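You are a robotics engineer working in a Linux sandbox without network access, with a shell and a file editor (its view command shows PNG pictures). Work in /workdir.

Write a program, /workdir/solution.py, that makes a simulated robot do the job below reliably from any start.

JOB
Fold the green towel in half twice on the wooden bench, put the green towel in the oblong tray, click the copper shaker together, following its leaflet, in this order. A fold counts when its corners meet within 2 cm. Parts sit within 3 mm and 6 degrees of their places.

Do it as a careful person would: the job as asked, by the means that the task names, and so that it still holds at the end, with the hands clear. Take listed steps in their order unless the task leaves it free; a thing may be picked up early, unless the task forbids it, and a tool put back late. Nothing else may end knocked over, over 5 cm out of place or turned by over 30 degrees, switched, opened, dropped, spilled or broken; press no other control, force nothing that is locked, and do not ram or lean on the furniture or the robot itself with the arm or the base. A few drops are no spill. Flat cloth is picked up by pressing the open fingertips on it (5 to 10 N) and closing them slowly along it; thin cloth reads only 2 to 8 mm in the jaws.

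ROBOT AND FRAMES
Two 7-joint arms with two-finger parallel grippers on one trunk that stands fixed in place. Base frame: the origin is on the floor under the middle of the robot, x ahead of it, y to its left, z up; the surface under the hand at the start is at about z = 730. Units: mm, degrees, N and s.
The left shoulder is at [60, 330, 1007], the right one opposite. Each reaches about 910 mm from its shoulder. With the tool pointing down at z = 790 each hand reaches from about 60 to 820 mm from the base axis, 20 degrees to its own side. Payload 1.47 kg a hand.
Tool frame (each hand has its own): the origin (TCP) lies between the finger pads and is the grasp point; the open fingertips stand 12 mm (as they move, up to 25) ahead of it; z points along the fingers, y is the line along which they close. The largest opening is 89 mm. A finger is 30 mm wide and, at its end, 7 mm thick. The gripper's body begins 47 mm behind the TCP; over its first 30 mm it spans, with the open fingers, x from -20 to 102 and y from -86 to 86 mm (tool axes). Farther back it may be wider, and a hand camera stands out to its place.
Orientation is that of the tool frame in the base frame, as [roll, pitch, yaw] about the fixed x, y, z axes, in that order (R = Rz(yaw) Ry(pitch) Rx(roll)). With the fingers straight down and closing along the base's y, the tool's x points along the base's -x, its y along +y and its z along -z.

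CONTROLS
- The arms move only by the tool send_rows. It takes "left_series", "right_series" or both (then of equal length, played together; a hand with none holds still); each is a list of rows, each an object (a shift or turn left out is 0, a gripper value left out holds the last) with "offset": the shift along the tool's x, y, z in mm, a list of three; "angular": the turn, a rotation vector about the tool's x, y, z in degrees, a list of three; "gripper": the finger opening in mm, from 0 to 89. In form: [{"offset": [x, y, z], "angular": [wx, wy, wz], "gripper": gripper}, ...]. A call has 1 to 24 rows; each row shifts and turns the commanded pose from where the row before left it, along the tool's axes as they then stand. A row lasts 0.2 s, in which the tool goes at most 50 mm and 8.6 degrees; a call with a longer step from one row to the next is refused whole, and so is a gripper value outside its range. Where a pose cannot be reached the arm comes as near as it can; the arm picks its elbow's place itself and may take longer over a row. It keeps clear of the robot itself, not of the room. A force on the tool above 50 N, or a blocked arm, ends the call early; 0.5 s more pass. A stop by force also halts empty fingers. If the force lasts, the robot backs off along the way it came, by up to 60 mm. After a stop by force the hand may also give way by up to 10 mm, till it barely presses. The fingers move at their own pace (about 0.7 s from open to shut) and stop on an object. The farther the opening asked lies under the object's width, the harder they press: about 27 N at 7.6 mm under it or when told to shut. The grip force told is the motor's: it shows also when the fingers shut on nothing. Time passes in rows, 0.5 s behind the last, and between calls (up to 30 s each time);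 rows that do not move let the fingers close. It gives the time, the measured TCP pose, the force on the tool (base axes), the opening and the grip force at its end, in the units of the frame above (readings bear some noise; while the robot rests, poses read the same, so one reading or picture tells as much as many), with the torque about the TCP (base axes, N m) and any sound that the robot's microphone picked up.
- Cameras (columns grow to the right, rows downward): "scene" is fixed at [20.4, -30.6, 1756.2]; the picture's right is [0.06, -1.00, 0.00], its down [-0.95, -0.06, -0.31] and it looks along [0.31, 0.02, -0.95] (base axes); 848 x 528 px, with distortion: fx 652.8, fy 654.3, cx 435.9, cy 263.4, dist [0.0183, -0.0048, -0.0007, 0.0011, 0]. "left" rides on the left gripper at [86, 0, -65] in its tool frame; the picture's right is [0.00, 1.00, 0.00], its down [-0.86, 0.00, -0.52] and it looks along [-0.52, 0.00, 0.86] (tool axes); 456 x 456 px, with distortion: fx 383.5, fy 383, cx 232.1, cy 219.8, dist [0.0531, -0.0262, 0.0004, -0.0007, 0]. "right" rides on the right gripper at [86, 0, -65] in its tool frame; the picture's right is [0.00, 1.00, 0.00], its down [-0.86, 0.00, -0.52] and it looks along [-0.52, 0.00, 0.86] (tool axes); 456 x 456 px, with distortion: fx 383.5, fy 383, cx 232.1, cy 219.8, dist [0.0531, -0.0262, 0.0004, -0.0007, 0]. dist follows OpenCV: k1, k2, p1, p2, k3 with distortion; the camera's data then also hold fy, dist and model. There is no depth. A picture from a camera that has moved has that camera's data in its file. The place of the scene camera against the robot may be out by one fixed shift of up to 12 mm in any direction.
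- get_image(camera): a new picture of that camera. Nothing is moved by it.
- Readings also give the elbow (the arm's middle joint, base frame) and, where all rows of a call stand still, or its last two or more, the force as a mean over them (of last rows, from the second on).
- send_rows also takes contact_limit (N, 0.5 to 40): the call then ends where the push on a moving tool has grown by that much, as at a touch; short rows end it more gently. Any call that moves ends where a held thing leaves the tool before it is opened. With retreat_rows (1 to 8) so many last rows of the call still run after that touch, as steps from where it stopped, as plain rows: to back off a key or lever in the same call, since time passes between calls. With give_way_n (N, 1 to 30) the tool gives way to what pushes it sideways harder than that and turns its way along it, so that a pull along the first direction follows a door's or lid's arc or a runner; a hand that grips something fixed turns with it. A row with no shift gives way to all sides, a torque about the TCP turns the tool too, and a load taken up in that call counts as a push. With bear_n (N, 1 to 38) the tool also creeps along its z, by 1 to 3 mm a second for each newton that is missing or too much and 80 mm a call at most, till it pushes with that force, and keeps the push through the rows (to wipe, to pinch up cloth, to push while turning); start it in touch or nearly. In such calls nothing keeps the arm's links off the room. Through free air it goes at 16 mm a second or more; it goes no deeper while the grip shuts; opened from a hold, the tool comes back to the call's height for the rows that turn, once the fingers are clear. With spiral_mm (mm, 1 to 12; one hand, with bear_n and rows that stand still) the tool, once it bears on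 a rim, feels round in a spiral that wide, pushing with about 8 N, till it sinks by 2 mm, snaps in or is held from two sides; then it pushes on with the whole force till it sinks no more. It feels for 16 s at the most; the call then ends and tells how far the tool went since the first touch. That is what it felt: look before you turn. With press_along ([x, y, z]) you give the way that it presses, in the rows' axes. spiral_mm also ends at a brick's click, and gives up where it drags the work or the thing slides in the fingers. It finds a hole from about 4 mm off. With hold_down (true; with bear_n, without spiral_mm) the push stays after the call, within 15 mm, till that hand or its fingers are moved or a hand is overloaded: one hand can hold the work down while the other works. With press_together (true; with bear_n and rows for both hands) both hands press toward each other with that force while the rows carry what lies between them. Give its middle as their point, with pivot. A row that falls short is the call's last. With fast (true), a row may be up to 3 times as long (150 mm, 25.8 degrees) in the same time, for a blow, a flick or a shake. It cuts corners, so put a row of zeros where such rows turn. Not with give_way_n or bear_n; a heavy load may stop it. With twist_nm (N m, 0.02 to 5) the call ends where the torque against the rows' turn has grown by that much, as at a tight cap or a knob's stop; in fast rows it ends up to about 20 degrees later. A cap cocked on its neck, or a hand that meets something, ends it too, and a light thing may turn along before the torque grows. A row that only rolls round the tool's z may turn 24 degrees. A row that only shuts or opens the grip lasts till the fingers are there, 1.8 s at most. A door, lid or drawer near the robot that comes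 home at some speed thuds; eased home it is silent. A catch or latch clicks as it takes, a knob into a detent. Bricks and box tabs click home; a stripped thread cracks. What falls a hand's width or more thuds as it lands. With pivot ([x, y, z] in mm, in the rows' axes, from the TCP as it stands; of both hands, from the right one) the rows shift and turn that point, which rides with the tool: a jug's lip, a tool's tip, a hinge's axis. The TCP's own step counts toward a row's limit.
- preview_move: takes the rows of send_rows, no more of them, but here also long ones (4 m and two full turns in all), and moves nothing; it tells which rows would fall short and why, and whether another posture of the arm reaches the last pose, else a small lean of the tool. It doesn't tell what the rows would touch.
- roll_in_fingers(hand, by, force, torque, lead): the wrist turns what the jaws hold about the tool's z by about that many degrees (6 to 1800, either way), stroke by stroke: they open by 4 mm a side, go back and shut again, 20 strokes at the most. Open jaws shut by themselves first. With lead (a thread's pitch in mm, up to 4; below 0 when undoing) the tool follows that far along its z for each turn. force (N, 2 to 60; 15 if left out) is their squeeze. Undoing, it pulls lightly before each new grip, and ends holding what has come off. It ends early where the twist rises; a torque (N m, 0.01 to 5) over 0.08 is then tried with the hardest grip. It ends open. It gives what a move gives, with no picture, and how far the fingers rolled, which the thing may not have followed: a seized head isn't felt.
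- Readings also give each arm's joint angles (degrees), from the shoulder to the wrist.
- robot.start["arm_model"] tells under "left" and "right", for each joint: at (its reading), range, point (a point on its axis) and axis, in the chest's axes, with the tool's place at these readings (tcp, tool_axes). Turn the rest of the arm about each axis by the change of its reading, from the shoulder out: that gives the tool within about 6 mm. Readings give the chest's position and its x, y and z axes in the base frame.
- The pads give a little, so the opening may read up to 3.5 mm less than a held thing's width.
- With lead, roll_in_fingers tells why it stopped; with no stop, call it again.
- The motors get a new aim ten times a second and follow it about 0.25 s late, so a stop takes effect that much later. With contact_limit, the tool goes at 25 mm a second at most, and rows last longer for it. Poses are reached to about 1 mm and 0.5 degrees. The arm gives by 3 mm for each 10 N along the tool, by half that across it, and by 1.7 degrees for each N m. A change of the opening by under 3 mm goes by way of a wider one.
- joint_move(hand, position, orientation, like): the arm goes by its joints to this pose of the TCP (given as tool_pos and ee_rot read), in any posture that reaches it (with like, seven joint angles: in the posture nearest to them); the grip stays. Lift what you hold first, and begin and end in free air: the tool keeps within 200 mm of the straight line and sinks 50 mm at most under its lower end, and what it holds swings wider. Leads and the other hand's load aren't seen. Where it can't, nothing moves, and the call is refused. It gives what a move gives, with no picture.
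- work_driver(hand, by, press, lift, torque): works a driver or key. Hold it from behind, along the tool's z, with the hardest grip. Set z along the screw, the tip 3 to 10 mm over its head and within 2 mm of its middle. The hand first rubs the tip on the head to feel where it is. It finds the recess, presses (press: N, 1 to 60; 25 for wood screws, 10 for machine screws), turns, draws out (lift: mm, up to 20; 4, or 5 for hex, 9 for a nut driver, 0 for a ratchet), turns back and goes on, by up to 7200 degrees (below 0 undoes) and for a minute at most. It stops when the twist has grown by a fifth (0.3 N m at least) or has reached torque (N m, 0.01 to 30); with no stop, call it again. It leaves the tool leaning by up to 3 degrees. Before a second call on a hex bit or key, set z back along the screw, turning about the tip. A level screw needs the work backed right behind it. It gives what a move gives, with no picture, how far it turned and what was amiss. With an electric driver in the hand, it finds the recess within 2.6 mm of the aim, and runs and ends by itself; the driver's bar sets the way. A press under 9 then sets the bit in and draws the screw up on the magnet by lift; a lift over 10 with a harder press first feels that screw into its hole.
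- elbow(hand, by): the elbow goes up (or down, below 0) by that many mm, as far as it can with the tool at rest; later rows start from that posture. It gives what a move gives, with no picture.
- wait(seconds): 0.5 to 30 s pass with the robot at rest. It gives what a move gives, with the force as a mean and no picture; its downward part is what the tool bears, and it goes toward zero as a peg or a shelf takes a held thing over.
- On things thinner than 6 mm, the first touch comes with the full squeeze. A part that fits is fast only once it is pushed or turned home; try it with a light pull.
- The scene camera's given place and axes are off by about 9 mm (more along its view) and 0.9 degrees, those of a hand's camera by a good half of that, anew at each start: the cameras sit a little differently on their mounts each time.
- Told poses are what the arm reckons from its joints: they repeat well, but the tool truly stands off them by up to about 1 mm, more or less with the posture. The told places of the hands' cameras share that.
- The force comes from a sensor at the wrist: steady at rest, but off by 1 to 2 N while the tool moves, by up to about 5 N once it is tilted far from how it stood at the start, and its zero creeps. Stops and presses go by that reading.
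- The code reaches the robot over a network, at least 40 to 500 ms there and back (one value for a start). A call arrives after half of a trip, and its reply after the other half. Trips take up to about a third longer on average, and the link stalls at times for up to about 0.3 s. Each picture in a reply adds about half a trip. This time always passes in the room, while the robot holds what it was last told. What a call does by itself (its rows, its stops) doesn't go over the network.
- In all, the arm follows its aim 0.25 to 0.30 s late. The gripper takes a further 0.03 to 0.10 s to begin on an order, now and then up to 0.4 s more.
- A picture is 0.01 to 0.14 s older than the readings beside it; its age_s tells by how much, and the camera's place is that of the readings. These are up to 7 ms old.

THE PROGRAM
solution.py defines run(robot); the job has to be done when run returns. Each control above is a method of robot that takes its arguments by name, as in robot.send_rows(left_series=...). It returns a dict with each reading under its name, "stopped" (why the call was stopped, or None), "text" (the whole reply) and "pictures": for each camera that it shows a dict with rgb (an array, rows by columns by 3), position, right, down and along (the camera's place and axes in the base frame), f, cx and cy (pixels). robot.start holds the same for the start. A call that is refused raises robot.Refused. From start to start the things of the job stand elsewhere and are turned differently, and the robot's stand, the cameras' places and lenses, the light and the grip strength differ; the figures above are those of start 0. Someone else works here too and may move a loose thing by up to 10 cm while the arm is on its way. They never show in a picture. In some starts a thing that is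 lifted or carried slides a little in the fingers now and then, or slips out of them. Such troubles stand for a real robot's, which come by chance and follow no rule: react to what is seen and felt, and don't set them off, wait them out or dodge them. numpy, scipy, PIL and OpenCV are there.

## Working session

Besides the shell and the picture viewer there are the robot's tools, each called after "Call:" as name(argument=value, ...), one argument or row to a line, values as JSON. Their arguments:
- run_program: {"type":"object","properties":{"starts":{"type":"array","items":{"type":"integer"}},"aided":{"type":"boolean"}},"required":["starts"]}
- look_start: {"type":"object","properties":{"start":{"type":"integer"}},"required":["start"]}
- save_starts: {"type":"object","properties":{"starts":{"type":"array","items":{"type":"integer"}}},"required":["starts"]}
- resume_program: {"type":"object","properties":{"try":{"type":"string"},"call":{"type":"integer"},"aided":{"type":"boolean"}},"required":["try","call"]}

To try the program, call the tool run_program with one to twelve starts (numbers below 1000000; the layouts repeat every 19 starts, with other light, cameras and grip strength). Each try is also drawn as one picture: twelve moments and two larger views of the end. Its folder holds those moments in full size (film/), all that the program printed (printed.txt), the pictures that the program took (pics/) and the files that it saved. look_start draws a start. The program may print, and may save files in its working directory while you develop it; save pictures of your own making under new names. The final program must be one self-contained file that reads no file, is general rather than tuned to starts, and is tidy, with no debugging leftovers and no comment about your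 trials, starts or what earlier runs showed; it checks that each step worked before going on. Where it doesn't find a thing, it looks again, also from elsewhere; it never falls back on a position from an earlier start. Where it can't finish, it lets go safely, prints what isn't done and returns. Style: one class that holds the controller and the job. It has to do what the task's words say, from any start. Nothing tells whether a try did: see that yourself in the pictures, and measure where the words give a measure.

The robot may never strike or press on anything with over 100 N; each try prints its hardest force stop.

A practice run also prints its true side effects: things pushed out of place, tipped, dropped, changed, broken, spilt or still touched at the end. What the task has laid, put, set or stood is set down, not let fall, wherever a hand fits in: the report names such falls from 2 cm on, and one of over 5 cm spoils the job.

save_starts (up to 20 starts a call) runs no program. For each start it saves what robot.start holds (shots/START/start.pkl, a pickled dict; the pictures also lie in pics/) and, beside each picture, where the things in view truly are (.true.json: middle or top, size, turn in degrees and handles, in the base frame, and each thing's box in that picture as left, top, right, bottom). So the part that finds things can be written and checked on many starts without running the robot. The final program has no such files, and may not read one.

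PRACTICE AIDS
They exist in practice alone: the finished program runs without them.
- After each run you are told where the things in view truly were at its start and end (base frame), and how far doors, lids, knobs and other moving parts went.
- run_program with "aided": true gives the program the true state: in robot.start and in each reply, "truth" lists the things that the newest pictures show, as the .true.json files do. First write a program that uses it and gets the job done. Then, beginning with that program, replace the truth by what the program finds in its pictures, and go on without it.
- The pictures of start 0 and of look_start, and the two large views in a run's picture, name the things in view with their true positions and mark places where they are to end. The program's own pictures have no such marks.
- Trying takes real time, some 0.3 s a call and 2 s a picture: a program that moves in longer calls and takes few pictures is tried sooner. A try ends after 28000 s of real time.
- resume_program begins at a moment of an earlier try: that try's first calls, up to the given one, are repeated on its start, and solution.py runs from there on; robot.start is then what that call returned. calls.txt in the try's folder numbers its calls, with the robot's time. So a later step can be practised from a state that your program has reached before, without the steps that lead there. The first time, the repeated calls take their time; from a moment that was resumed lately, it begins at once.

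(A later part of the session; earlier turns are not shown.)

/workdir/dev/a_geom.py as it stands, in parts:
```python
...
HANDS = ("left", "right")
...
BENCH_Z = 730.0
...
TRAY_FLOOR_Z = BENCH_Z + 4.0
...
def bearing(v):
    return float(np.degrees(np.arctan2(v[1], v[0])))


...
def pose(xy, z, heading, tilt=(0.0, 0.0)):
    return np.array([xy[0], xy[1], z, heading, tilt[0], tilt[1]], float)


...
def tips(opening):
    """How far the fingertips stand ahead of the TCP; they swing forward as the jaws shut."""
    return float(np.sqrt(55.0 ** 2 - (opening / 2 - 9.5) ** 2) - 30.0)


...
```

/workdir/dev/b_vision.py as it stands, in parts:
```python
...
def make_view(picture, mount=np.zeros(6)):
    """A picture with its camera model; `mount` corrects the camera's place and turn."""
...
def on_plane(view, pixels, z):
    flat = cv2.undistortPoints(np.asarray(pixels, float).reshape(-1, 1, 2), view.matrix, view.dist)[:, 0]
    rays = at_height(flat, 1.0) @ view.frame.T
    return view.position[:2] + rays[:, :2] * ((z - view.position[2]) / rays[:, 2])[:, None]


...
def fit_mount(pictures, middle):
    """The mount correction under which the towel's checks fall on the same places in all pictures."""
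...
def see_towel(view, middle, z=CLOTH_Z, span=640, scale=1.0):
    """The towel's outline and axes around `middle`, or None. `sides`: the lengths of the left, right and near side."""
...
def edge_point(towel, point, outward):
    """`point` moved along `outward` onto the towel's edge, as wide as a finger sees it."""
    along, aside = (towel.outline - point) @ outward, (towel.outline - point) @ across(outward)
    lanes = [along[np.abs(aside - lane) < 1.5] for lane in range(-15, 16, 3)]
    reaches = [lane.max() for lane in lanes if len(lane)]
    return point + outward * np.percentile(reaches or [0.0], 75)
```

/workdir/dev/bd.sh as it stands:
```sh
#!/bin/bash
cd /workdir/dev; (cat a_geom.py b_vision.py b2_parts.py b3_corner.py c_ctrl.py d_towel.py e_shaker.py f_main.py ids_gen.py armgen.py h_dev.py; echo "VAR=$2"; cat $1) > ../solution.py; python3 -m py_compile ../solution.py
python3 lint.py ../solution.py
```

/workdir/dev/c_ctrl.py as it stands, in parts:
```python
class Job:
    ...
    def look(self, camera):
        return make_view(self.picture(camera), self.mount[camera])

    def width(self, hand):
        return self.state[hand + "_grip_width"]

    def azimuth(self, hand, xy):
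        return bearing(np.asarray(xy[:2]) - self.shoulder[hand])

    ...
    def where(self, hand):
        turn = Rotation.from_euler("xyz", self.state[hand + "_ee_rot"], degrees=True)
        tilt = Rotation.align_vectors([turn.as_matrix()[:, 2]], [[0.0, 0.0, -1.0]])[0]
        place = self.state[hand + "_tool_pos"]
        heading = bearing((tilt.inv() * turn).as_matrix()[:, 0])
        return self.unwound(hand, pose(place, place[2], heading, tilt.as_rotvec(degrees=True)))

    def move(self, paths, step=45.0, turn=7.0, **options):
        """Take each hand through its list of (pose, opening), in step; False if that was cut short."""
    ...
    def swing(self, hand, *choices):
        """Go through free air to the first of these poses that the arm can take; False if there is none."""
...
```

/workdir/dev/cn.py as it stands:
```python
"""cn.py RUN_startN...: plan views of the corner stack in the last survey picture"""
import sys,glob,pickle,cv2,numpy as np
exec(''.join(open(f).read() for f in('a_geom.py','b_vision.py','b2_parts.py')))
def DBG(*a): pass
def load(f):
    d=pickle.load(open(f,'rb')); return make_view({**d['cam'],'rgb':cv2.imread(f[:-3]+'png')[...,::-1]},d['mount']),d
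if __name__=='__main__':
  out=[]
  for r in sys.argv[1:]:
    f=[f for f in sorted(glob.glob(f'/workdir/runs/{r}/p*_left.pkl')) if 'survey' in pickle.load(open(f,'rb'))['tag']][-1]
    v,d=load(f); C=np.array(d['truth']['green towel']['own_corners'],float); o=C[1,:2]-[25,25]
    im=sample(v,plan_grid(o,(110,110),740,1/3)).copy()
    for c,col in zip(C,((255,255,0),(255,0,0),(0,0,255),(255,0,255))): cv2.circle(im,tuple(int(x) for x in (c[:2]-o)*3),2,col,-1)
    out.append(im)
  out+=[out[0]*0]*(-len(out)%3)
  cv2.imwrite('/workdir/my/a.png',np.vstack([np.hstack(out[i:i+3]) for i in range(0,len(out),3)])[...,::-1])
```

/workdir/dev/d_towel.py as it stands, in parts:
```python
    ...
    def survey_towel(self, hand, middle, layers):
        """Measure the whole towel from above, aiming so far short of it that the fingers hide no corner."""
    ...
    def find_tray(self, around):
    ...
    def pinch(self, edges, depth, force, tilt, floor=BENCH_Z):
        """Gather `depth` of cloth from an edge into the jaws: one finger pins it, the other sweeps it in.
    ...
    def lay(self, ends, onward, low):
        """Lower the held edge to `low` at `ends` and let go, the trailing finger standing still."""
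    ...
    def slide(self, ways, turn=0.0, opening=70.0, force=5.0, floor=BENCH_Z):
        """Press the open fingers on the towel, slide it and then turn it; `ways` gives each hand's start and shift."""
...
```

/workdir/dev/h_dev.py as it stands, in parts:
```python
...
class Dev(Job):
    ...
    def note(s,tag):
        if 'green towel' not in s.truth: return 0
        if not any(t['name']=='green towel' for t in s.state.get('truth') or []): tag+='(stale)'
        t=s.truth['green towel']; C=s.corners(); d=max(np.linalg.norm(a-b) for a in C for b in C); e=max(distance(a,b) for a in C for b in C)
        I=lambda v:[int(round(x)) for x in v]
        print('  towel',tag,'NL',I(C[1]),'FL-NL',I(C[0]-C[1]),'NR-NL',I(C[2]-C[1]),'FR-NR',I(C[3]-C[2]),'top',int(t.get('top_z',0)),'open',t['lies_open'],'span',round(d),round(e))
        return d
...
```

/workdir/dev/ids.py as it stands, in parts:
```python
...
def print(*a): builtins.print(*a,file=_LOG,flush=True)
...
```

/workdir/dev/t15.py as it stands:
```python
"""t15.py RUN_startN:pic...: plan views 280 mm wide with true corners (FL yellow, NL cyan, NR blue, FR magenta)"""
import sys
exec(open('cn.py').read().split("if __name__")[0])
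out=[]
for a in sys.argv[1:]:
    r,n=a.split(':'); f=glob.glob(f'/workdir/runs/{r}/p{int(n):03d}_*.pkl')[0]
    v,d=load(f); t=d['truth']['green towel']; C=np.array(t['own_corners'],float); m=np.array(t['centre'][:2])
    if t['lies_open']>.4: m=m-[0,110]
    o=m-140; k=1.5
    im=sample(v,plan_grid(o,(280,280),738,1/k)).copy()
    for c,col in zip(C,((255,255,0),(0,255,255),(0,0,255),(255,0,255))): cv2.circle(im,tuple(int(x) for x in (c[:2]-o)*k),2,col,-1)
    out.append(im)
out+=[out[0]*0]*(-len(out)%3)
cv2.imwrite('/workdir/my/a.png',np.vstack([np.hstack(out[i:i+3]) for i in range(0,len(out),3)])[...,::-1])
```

View /workdir/my/a.png

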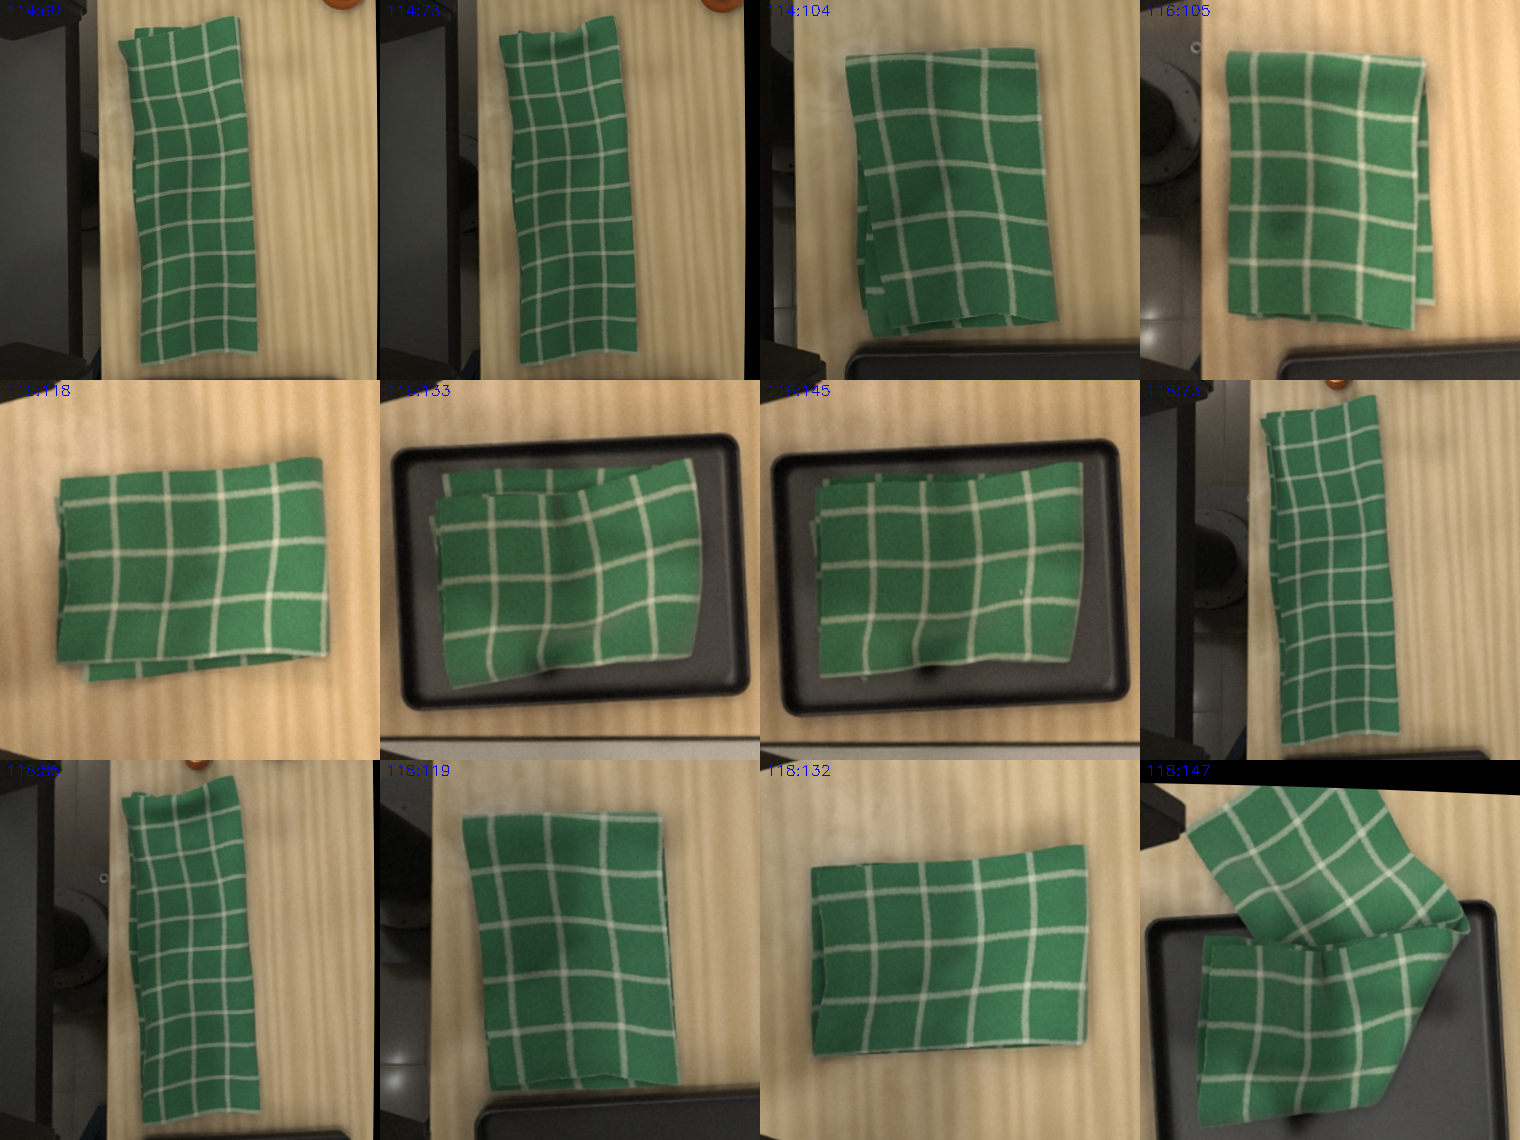

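```bash
cd /workdir/dev
cat > mm.py <<'E'
"""mm.py RUN_startN: both mounts as a dict"""
import sys,glob,pickle,json
d=f'/workdir/runs/{sys.argv[1]}'
if glob.glob(d+'/p*_left.pkl'):
    print({h:pickle.load(open(sorted(glob.glob(f'{d}/p*_{h}.pkl'))[-1],'rb'))['mount'].round(3).tolist() for h in('left','right')})
else:
    exec(open('cn.py').read().split("if __name__")[0]); o={}
    for h in HANDS:
        P=[{**json.load(open(f)),'rgb':cv2.imread(f[:-4]+'png')[...,::-1]} for f in sorted(glob.glob(f'{d}/pics/*_{h}.json'))[1:4]]
        v=make_view(P[2]); m=see_towel(v,on_plane(v,[v.matrix[:2,2]],732)[0],span=900,scale=2).middle
        o[h]=fit_mount([P[2],P[0],P[1]],m).round(3).tolist()
    print(o)
E
python3 mm.py 062_start116; for k in 28 30 36; do grep -A3 "towel slid" ../runs/057_start$k/log.txt | grep "lay_in_tray\|survey" | cut -c1-50 | tr '\n' ' '; grep "PIC.*survey_towel" ../runs/057_start$k/log.txt | cut -d' ' -f1 | tr '\n' ' '; grep -m1 "pinch<lay_in_tray" ../runs/057_start$k/log.txt | cut -c1-20; done; for k in 116 118; do grep get_image ../runs/062_start$k/calls.txt | sed -n '19,24p' | tr '\n' ' '; echo; done
cat > g16.py <<'E'
def run(robot):
    s=Dev(robot); V=s.V=VAR; s.mount.update({h:np.array(m) for h,m in V['M'].items()}); s.look('left')
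    t=s.survey_towel('left',np.array(s.truth['green towel']['centre'][:2]),4); s.note('before')
    tray=s.find_tray(t.middle+[0,290]); D,lane,h=V['D'],V['lane'],V.get('h',50); extra=16
    if V['mode']=='s2':
        out=s.azimuth('left',t.middle); s.slide({'left':(pose(t.middle,0,out-45),np.zeros(2))},90); t=s.survey_towel('left',t.middle,4); extra=35
    point=edge_point(t,t.middle+lane*t.ahead,t.left); width=(point-edge_point(t,point,-t.left))@t.left
    s.swing('left',pose(point-40*t.left,BENCH_Z+170,bearing(t.ahead)))
    s.pinch({'left':(point,t.left,bearing(t.ahead))},D,10.0,2.0)
    lifted=pose(s.where('left'),BENCH_Z+h+tips(0),bearing(tray.ahead)+V.get('yaw',0)); s.move({'left':[(lifted,0.0)]},step=10); s.note(f"lifted w{s.width('left')}")
    end=tray.middle+lane*tray.ahead+(width/2-D+extra)*tray.left
    s.move({'left':[(pose(end-30*tray.left,lifted[2],lifted[3]),0.0)]},step=10); s.note(f"dragged w{s.width('left')}"); s.look('scene')
    s.lay({'left':end},tray.left,TRAY_FLOOR_Z+9); s.note('TRAY'); s.survey_towel('left',tray.middle,4)
E
cat > rs.sh <<'E'
#!/bin/bash
# rs.sh TRY "k=v,..": show the last run's notes, then build g16 for the next resume
cd /workdir/dev; d=$(ls -d ../runs/* | tail -1); [ -f $d/log.txt ] && grep "  towel" $d/log.txt | grep -v "opened\| down\|slid" | sed 's/  towel//; s/ open [0-9.]*//' | cut -c1-140
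[ -n "$1" ] && ./bd.sh ${3:-g16.py} "dict(M=$(python3 mm.py $1),$2)"
E
chmod +x rs.sh; ./rs.sh 062_start116 "mode='s2',D=48,lane=0"
```

```text
{'left': [0.764, 1.537, -2.287, 0.218, 0.205, -0.676], 'right': [3.826, 2.11, 2.05, -0.108, -0.013, -0.083]}
#56 [view_from_above<survey_towel] joint_move t=11 #94 [view_from_above<survey_towel] joint_move t=19 #95 PIC p021_left view_from_above<survey_towel #117 [view_from_above<survey_towel] joint_move t=2 #27 #46 #57 #84 #95 #108 #118 #99 [pinch<lay_in_tr
#95 [view_from_above<survey_towel] joint_move t=20 #96 PIC p021_left view_from_above<survey_towel #118 [view_from_above<survey_towel] joint_move t=2 #126 [view_from_above<survey_towel] joint_move t=2 #27 #47 #57 #85 #96 #109 #119 #127 #100 [pinch<lay_in_t
#56 [view_from_above<survey_towel] joint_move t=11 #100 [view_from_above<survey_towel] joint_move t=2 #101 PIC p022_left view_from_above<survey_towel #123 [view_from_above<survey_towel] joint_move t=2 #27 #46 #57 #61 #90 #101 #114 #124 #105 [pinch<lay_in_t
83 167.2 s get_image 85 169.5 s get_image 94 185.9 s get_image 107 213.0 s get_image 109 214.5 s get_image 117 229.2 s get_image 
72 162.1 s get_image 93 210.9 s get_image 95 213.9 s get_image 104 233.1 s get_image 117 264.2 s get_image 119 266.2 s get_image 
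```

Call:
resume_program(
  try="062_start116",
  call=94,
  aided=true,
)

```text
start 116: the program ran to its end; ended at 232 s after 28 calls; force stops 0; side effects: none; picture: runs/063_start116/film.png
truly, at the start (base frame, mm): green towel middle [505.0, 29.0, 731.0], its own corners [[663.0, 244.0, 731.0], [362.0, 247.0, 731.0], [354.0, -176.0, 731.0], [654.0, -179.0, 732.0]], 100% lying open; wooden bench top [599.0, -251.0, 730.0], turned 90.0 degrees; tray top [499.0, 364.0, 734.0], turned -93.0 degrees; shaker boot middle [463.0, -249.0, 739.0], turned -140.0 degrees; shaker tin middle [456.0, -364.0, 774.0], turned 99.0 degrees; strainer middle [349.0, -268.0, 737.0], turned 23.0 degrees; shaker dome middle [591.0, -318.0, 751.0], turned -44.0 degrees; shaker cap middle [616.0, -224.0, 739.0], turned 118.0 degrees; blue box inner wall middle [478.0, -451.0, 731.0], turned to 0.0 degrees (shut 90.0, open 0.0); blue box wall top middle [478.0, -478.0, 731.0], turned to -0.0 degrees (shut 90.0, open 0.0); blue box right front ear middle [363.0, -504.0, 731.0], turned to -0.0 degrees (shut 90.0, open 0.0); blue box front wall middle [478.0, -505.0, 731.0], turned to -0.0 degrees (shut 90.0, open 0.0); shaker leaflet middle [781.0, -152.0, 863.0], turned -90.0 degrees; oblong tray middle [499.0, 364.0, 740.0], turned -93.0 degrees; brandy middle [662.0, -429.0, 739.0], turned -90.0 degrees; blue box left front ear middle [594.0, -504.0, 731.0], turned to -0.0 degrees (shut 90.0, open 0.0)
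truly, at the end (base frame, mm): green towel middle [505.0, 391.0, 741.0], its own corners [[566.0, 282.0, 737.0], [567.0, 279.0, 735.0], [576.0, 304.0, 743.0], [578.0, 296.0, 736.0]], 25% lying open; wooden bench top [599.0, -251.0, 730.0], turned 90.0 degrees; tray top [498.0, 369.0, 734.0], turned -92.0 degrees; shaker boot middle [463.0, -249.0, 739.0], turned -140.0 degrees; shaker tin middle [456.0, -364.0, 774.0], turned 99.0 degrees; strainer middle [349.0, -268.0, 737.0], turned 23.0 degrees; shaker dome middle [591.0, -318.0, 751.0], turned -44.0 degrees; shaker cap middle [616.0, -224.0, 739.0], turned 118.0 degrees; oblong tray middle [498.0, 369.0, 740.0], turned -92.0 degrees; ring handle middle [455.0, 580.0, 760.0], turned 90.0 degrees; green shot cup middle [540.0, 580.0, 758.0], turned 90.0 degrees; blue box right front ear middle [363.0, -504.0, 731.0], turned to -0.0 degrees (shut 90.0, open 0.0); yellow shot cup middle [620.0, 580.0, 758.0], turned 90.0 degrees; blue box right side middle [363.0, -616.0, 731.0], turned to 0.0 degrees (shut 90.0, open 0.0); blue box wall top middle [478.0, -478.0, 731.0], turned to -0.0 degrees (shut 90.0, open 0.0); blue box inner wall middle [478.0, -451.0, 731.0], turned to 0.0 degrees (shut 90.0, open 0.0)
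truly, parts that move: blue box inner wall turns from 90 (shut) to 0 (open) degrees: 0 at the start, 0 to 0 on the way, 0 at the end; blue box wall top turns from 90 (shut) to 0 (open) degrees: -0 at the start, -0 to -0 on the way, -0 at the end; blue box right front ear turns from 90 (shut) to 0 (open) degrees: -0 at the start, -0 to -0 on the way, -0 at the end; blue box front wall turns from 90 (shut) to 0 (open) degrees: -0 at the start, -0 to -0 on the way, -0 at the end; blue box left front ear turns from 90 (shut) to 0 (open) degrees: -0 at the start, -0 to -0 on the way, -0 at the end; blue box right side turns from 90 (shut) to 0 (open) degrees: 0 at the start, 0 to 0 on the way, 0 at the end
```

```bash
cd /workdir/dev; ./rs.sh 062_start116 "mode='lane',D=66,lane=-45"
```

```text
 before NL [388, 16, 731] FL-NL [-4, -2, 2] NR-NL [5, -15, 7] FR-NR [-4, -2, -7] top 751 span 17 17
 pinched w[6.0] NL [546, -35, 731] FL-NL [1, -3, 2] NR-NL [16, 6, 6] FR-NR [1, -5, -6] top 762 span 18 17
 lifted w4.5 NL [547, -27, 731] FL-NL [2, -3, 2] NR-NL [16, 9, 7] FR-NR [1, -6, -7] top 802 span 20 18
 dragged w4.5 NL [567, 264, 751] FL-NL [-1, 1, 1] NR-NL [9, 16, -8] FR-NR [2, -7, -2] top 808 span 20 18
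 TRAY NL [567, 279, 735] FL-NL [-1, 3, 2] NR-NL [9, 25, 8] FR-NR [2, -8, -7] top 774 span 28 27
```

Call:
resume_program(
  try="062_start116",
  call=94,
  aided=true,
)

```text
start 116: the program ran to its end; ended at 219 s after 19 calls; force stops 0; side effects: none; picture: runs/064_start116/film.png
truly, at the start (base frame, mm): green towel middle [505.0, 29.0, 731.0], its own corners [[663.0, 244.0, 731.0], [362.0, 247.0, 731.0], [354.0, -176.0, 731.0], [654.0, -179.0, 732.0]], 100% lying open; wooden bench top [599.0, -251.0, 730.0], turned 90.0 degrees; tray top [499.0, 364.0, 734.0], turned -93.0 degrees; shaker boot middle [463.0, -249.0, 739.0], turned -140.0 degrees; shaker tin middle [456.0, -364.0, 774.0], turned 99.0 degrees; strainer middle [349.0, -268.0, 737.0], turned 23.0 degrees; shaker dome middle [591.0, -318.0, 751.0], turned -44.0 degrees; shaker cap middle [616.0, -224.0, 739.0], turned 118.0 degrees; blue box inner wall middle [478.0, -451.0, 731.0], turned to 0.0 degrees (shut 90.0, open 0.0); blue box wall top middle [478.0, -478.0, 731.0], turned to -0.0 degrees (shut 90.0, open 0.0); blue box right front ear middle [363.0, -504.0, 731.0], turned to -0.0 degrees (shut 90.0, open 0.0); blue box front wall middle [478.0, -505.0, 731.0], turned to -0.0 degrees (shut 90.0, open 0.0); shaker leaflet middle [781.0, -152.0, 863.0], turned -90.0 degrees; oblong tray middle [499.0, 364.0, 740.0], turned -93.0 degrees; brandy middle [662.0, -429.0, 739.0], turned -90.0 degrees; blue box left front ear middle [594.0, -504.0, 731.0], turned to -0.0 degrees (shut 90.0, open 0.0)
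truly, at the end (base frame, mm): green towel middle [490.0, 362.0, 744.0], its own corners [[387.0, 330.0, 736.0], [395.0, 326.0, 735.0], [389.0, 317.0, 740.0], [388.0, 313.0, 735.0]], 23% lying open; wooden bench top [599.0, -251.0, 730.0], turned 90.0 degrees; tray top [499.0, 364.0, 734.0], turned -93.0 degrees; shaker boot middle [463.0, -249.0, 739.0], turned -140.0 degrees; shaker tin middle [456.0, -364.0, 774.0], turned 99.0 degrees; strainer middle [349.0, -268.0, 737.0], turned 23.0 degrees; shaker dome middle [591.0, -318.0, 751.0], turned -44.0 degrees; shaker cap middle [616.0, -224.0, 739.0], turned 118.0 degrees; oblong tray middle [499.0, 364.0, 740.0], turned -93.0 degrees; ring handle middle [455.0, 580.0, 760.0], turned 90.0 degrees; green shot cup middle [540.0, 580.0, 758.0], turned 90.0 degrees; blue box right front ear middle [363.0, -504.0, 731.0], turned to -0.0 degrees (shut 90.0, open 0.0); yellow shot cup middle [620.0, 580.0, 758.0], turned 90.0 degrees; blue box right side middle [363.0, -616.0, 731.0], turned to 0.0 degrees (shut 90.0, open 0.0); blue box wall top middle [478.0, -478.0, 731.0], turned to -0.0 degrees (shut 90.0, open 0.0); blue box inner wall middle [478.0, -451.0, 731.0], turned to 0.0 degrees (shut 90.0, open 0.0)
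truly, parts that move: blue box inner wall turns from 90 (shut) to 0 (open) degrees: 0 at the start, 0 to 0 on the way, 0 at the end; blue box wall top turns from 90 (shut) to 0 (open) degrees: -0 at the start, -0 to -0 on the way, -0 at the end; blue box right front ear turns from 90 (shut) to 0 (open) degrees: -0 at the start, -0 to -0 on the way, -0 at the end; blue box front wall turns from 90 (shut) to 0 (open) degrees: -0 at the start, -0 to -0 on the way, -0 at the end; blue box left front ear turns from 90 (shut) to 0 (open) degrees: -0 at the start, -0 to -0 on the way, -0 at the end; blue box right side turns from 90 (shut) to 0 (open) degrees: 0 at the start, 0 to 0 on the way, 0 at the end
```

```bash
cd /workdir/dev; ./rs.sh 062_start118 "mode='lane',D=66,lane=-45"
```

```text
 before NL [388, 16, 731] FL-NL [-4, -2, 2] NR-NL [5, -15, 7] FR-NR [-4, -2, -7] top 751 span 17 17
 pinched w[6.0] NL [390, 13, 731] FL-NL [-3, -2, 2] NR-NL [9, -20, 6] FR-NR [-5, 0, -6] top 777 span 23 22
 lifted w4.8 NL [382, 34, 731] FL-NL [-3, -3, 2] NR-NL [4, -19, 5] FR-NR [-3, -4, -5] top 815 span 23 23
 dragged w4.8 NL [388, 312, 735] FL-NL [-7, 3, 1] NR-NL [-9, -12, 3] FR-NR [-2, -1, -3] top 821 span 17 17
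 TRAY NL [395, 326, 735] FL-NL [-8, 4, 1] NR-NL [-6, -9, 5] FR-NR [-1, -4, -5] top 777 span 17 17
```

Call:
resume_program(
  try="062_start118",
  call=104,
  aided=true,
)

```text
start 118: the program ran to its end; ended at 271 s after 19 calls; force stops 0; side effects: none; picture: runs/065_start118/film.png
truly, at the start (base frame, mm): green towel middle [455.0, 29.0, 731.0], its own corners [[613.0, 244.0, 731.0], [312.0, 247.0, 731.0], [304.0, -176.0, 731.0], [604.0, -179.0, 732.0]], 100% lying open; wooden bench top [549.0, -251.0, 730.0], turned 90.0 degrees; tray top [427.0, 360.0, 734.0], turned -93.0 degrees; shaker boot middle [462.0, -243.0, 739.0], turned 174.0 degrees; shaker tin middle [525.0, -385.0, 774.0], turned 73.0 degrees; strainer middle [342.0, -294.0, 737.0], turned 156.0 degrees; shaker dome middle [570.0, -266.0, 751.0], turned 119.0 degrees; shaker cap middle [361.0, -215.0, 739.0], turned -96.0 degrees; blue box inner wall middle [428.0, -451.0, 731.0], turned to 0.0 degrees (shut 90.0, open 0.0); blue box wall top middle [428.0, -478.0, 731.0], turned to -0.0 degrees (shut 90.0, open 0.0); blue box front wall middle [428.0, -505.0, 731.0], turned to -0.0 degrees (shut 90.0, open 0.0); blue box right front ear middle [313.0, -504.0, 731.0], turned to -0.0 degrees (shut 90.0, open 0.0); brandy middle [612.0, -430.0, 739.0], turned -90.0 degrees; blue box left front ear middle [544.0, -504.0, 731.0], turned to -0.0 degrees (shut 90.0, open 0.0); curacao middle [612.0, -535.0, 739.0], turned -90.0 degrees
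truly, at the end (base frame, mm): green towel middle [417.0, 352.0, 745.0], its own corners [[306.0, 319.0, 736.0], [315.0, 315.0, 735.0], [305.0, 329.0, 741.0], [302.0, 318.0, 739.0]], 21% lying open; wooden bench top [549.0, -251.0, 730.0], turned 90.0 degrees; tray top [427.0, 363.0, 734.0], turned -94.0 degrees; shaker boot middle [462.0, -243.0, 739.0], turned 174.0 degrees; shaker tin middle [525.0, -385.0, 774.0], turned 73.0 degrees; strainer middle [342.0, -294.0, 737.0], turned 156.0 degrees; shaker dome middle [570.0, -266.0, 751.0], turned 119.0 degrees; shaker cap middle [361.0, -215.0, 739.0], turned -96.0 degrees; oblong tray middle [427.0, 363.0, 740.0], turned -94.0 degrees; ring handle middle [405.0, 580.0, 760.0], turned 90.0 degrees; blue box right front ear middle [313.0, -504.0, 731.0], turned to -0.0 degrees (shut 90.0, open 0.0); green shot cup middle [490.0, 580.0, 758.0], turned 90.0 degrees; blue box wall top middle [428.0, -478.0, 731.0], turned to -0.0 degrees (shut 90.0, open 0.0); blue box inner wall middle [428.0, -451.0, 731.0], turned to 0.0 degrees (shut 90.0, open 0.0); blue box front wall middle [428.0, -505.0, 731.0], turned to -0.0 degrees (shut 90.0, open 0.0); blue box right side middle [313.0, -616.0, 731.0], turned to 0.0 degrees (shut 90.0, open 0.0)
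truly, parts that move: blue box inner wall turns from 90 (shut) to 0 (open) degrees: 0 at the start, 0 to 0 on the way, 0 at the end; blue box wall top turns from 90 (shut) to 0 (open) degrees: -0 at the start, -0 to -0 on the way, -0 at the end; blue box front wall turns from 90 (shut) to 0 (open) degrees: -0 at the start, -0 to -0 on the way, -0 at the end; blue box right front ear turns from 90 (shut) to 0 (open) degrees: -0 at the start, -0 to -0 on the way, -0 at the end; blue box left front ear turns from 90 (shut) to 0 (open) degrees: -0 at the start, -0 to -0 on the way, -0 at the end; blue box right side turns from 90 (shut) to 0 (open) degrees: 0 at the start, 0 to 0 on the way, 0 at the end; blue box left side turns from 90 (shut) to 0 (open) degrees: 0 at the start, 0 to 0 on the way, 0 at the end
```

```bash
cd /workdir/dev; ./rs.sh 062_start118 "mode='s2',D=48,lane=0"
```

```text
 before NL [312, 5, 731] FL-NL [-6, 0, 2] NR-NL [-2, 5, 10] FR-NR [-8, -5, -7] top 748 span 12 10
 pinched w[8.0] NL [315, 0, 731] FL-NL [-6, 0, 2] NR-NL [-2, 4, 12] FR-NR [-8, -4, -9] top 767 span 13 10
 lifted w7.6 NL [303, 26, 731] FL-NL [-5, 1, 2] NR-NL [-5, 8, 5] FR-NR [-4, -7, -2] top 810 span 11 9
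 dragged w7.6 NL [309, 312, 735] FL-NL [-7, 4, 1] NR-NL [-6, 11, 4] FR-NR [-5, -7, -1] top 815 span 13 13
 TRAY NL [315, 315, 735] FL-NL [-9, 4, 1] NR-NL [-10, 14, 6] FR-NR [-3, -11, -2] top 770 span 18 17
```

Call:
resume_program(
  try="062_start118",
  call=104,
  aided=true,
)

```text
start 118: the program ran to its end; ended at 288 s after 28 calls; force stops 0; side effects: none; picture: runs/066_start118/film.png
truly, at the start (base frame, mm): green towel middle [455.0, 29.0, 731.0], its own corners [[613.0, 244.0, 731.0], [312.0, 247.0, 731.0], [304.0, -176.0, 731.0], [604.0, -179.0, 732.0]], 100% lying open; wooden bench top [549.0, -251.0, 730.0], turned 90.0 degrees; tray top [427.0, 360.0, 734.0], turned -93.0 degrees; shaker boot middle [462.0, -243.0, 739.0], turned 174.0 degrees; shaker tin middle [525.0, -385.0, 774.0], turned 73.0 degrees; strainer middle [342.0, -294.0, 737.0], turned 156.0 degrees; shaker dome middle [570.0, -266.0, 751.0], turned 119.0 degrees; shaker cap middle [361.0, -215.0, 739.0], turned -96.0 degrees; blue box inner wall middle [428.0, -451.0, 731.0], turned to 0.0 degrees (shut 90.0, open 0.0); blue box wall top middle [428.0, -478.0, 731.0], turned to -0.0 degrees (shut 90.0, open 0.0); blue box front wall middle [428.0, -505.0, 731.0], turned to -0.0 degrees (shut 90.0, open 0.0); blue box right front ear middle [313.0, -504.0, 731.0], turned to -0.0 degrees (shut 90.0, open 0.0); brandy middle [612.0, -430.0, 739.0], turned -90.0 degrees; blue box left front ear middle [544.0, -504.0, 731.0], turned to -0.0 degrees (shut 90.0, open 0.0); curacao middle [612.0, -535.0, 739.0], turned -90.0 degrees
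truly, at the end (base frame, mm): green towel middle [434.0, 409.0, 742.0], its own corners [[510.0, 316.0, 737.0], [509.0, 318.0, 735.0], [504.0, 318.0, 744.0], [509.0, 311.0, 738.0]], 24% lying open; wooden bench top [549.0, -251.0, 730.0], turned 90.0 degrees; tray top [431.0, 377.0, 734.0], turned -92.0 degrees; shaker boot middle [462.0, -243.0, 739.0], turned 174.0 degrees; shaker tin middle [525.0, -385.0, 774.0], turned 73.0 degrees; strainer middle [342.0, -294.0, 737.0], turned 156.0 degrees; shaker dome middle [570.0, -266.0, 751.0], turned 119.0 degrees; shaker cap middle [361.0, -215.0, 739.0], turned -96.0 degrees; oblong tray middle [431.0, 377.0, 740.0], turned -92.0 degrees; ring handle middle [405.0, 580.0, 760.0], turned 90.0 degrees; blue box right front ear middle [313.0, -504.0, 731.0], turned to -0.0 degrees (shut 90.0, open 0.0); green shot cup middle [490.0, 580.0, 758.0], turned 90.0 degrees; blue box wall top middle [428.0, -478.0, 731.0], turned to -0.0 degrees (shut 90.0, open 0.0); blue box inner wall middle [428.0, -451.0, 731.0], turned to 0.0 degrees (shut 90.0, open 0.0); blue box front wall middle [428.0, -505.0, 731.0], turned to -0.0 degrees (shut 90.0, open 0.0); blue box right side middle [313.0, -616.0, 731.0], turned to 0.0 degrees (shut 90.0, open 0.0)
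truly, parts that move: blue box inner wall turns from 90 (shut) to 0 (open) degrees: 0 at the start, 0 to 0 on the way, 0 at the end; blue box wall top turns from 90 (shut) to 0 (open) degrees: -0 at the start, -0 to -0 on the way, -0 at the end; blue box front wall turns from 90 (shut) to 0 (open) degrees: -0 at the start, -0 to -0 on the way, -0 at the end; blue box right front ear turns from 90 (shut) to 0 (open) degrees: -0 at the start, -0 to -0 on the way, -0 at the end; blue box left front ear turns from 90 (shut) to 0 (open) degrees: -0 at the start, -0 to -0 on the way, -0 at the end; blue box right side turns from 90 (shut) to 0 (open) degrees: 0 at the start, 0 to 0 on the way, 0 at the end
```

```bash
cd /workdir/dev; ./rs.sh; cat > lp.sh <<'E'
#!/bin/bash
# lp.sh RUN..: plan view of each run's last left picture
cd /workdir/dev; a=""; for r in "$@"; do for d in ../runs/${r}*; do f=$(ls $d/p*_left.pkl | tail -1); n=$(basename $f | cut -c2-4); a="$a $(basename $d):$((10#$n))"; done; done; python3 t15.py $a
E
chmod +x lp.sh; sed -i 's/k=1.5$/k=1.2/; s/%3)/%4)/; s/i+3\]/i+4]/; s/len(out),3)/len(out),4)/' t15.py; ./lp.sh 063 064 065 066
```

```text
 before NL [312, 5, 731] FL-NL [-6, 0, 2] NR-NL [-2, 5, 10] FR-NR [-8, -5, -7] top 748 span 12 10
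 pinched w[6.8] NL [475, -35, 731] FL-NL [0, -5, 2] NR-NL [-4, -1, 10] FR-NR [4, -9, -7] top 768 span 12 10
 lifted w6.4 NL [478, -21, 731] FL-NL [0, -6, 2] NR-NL [-5, -1, 10] FR-NR [5, -9, -7] top 805 span 12 10
 dragged w6.4 NL [497, 274, 735] FL-NL [1, -1, 2] NR-NL [-5, 2, 10] FR-NR [4, -7, -7] top 811 span 11 8
 TRAY NL [509, 318, 735] FL-NL [1, -2, 2] NR-NL [-5, 0, 9] FR-NR [5, -7, -6] top 775 span 10 9
```

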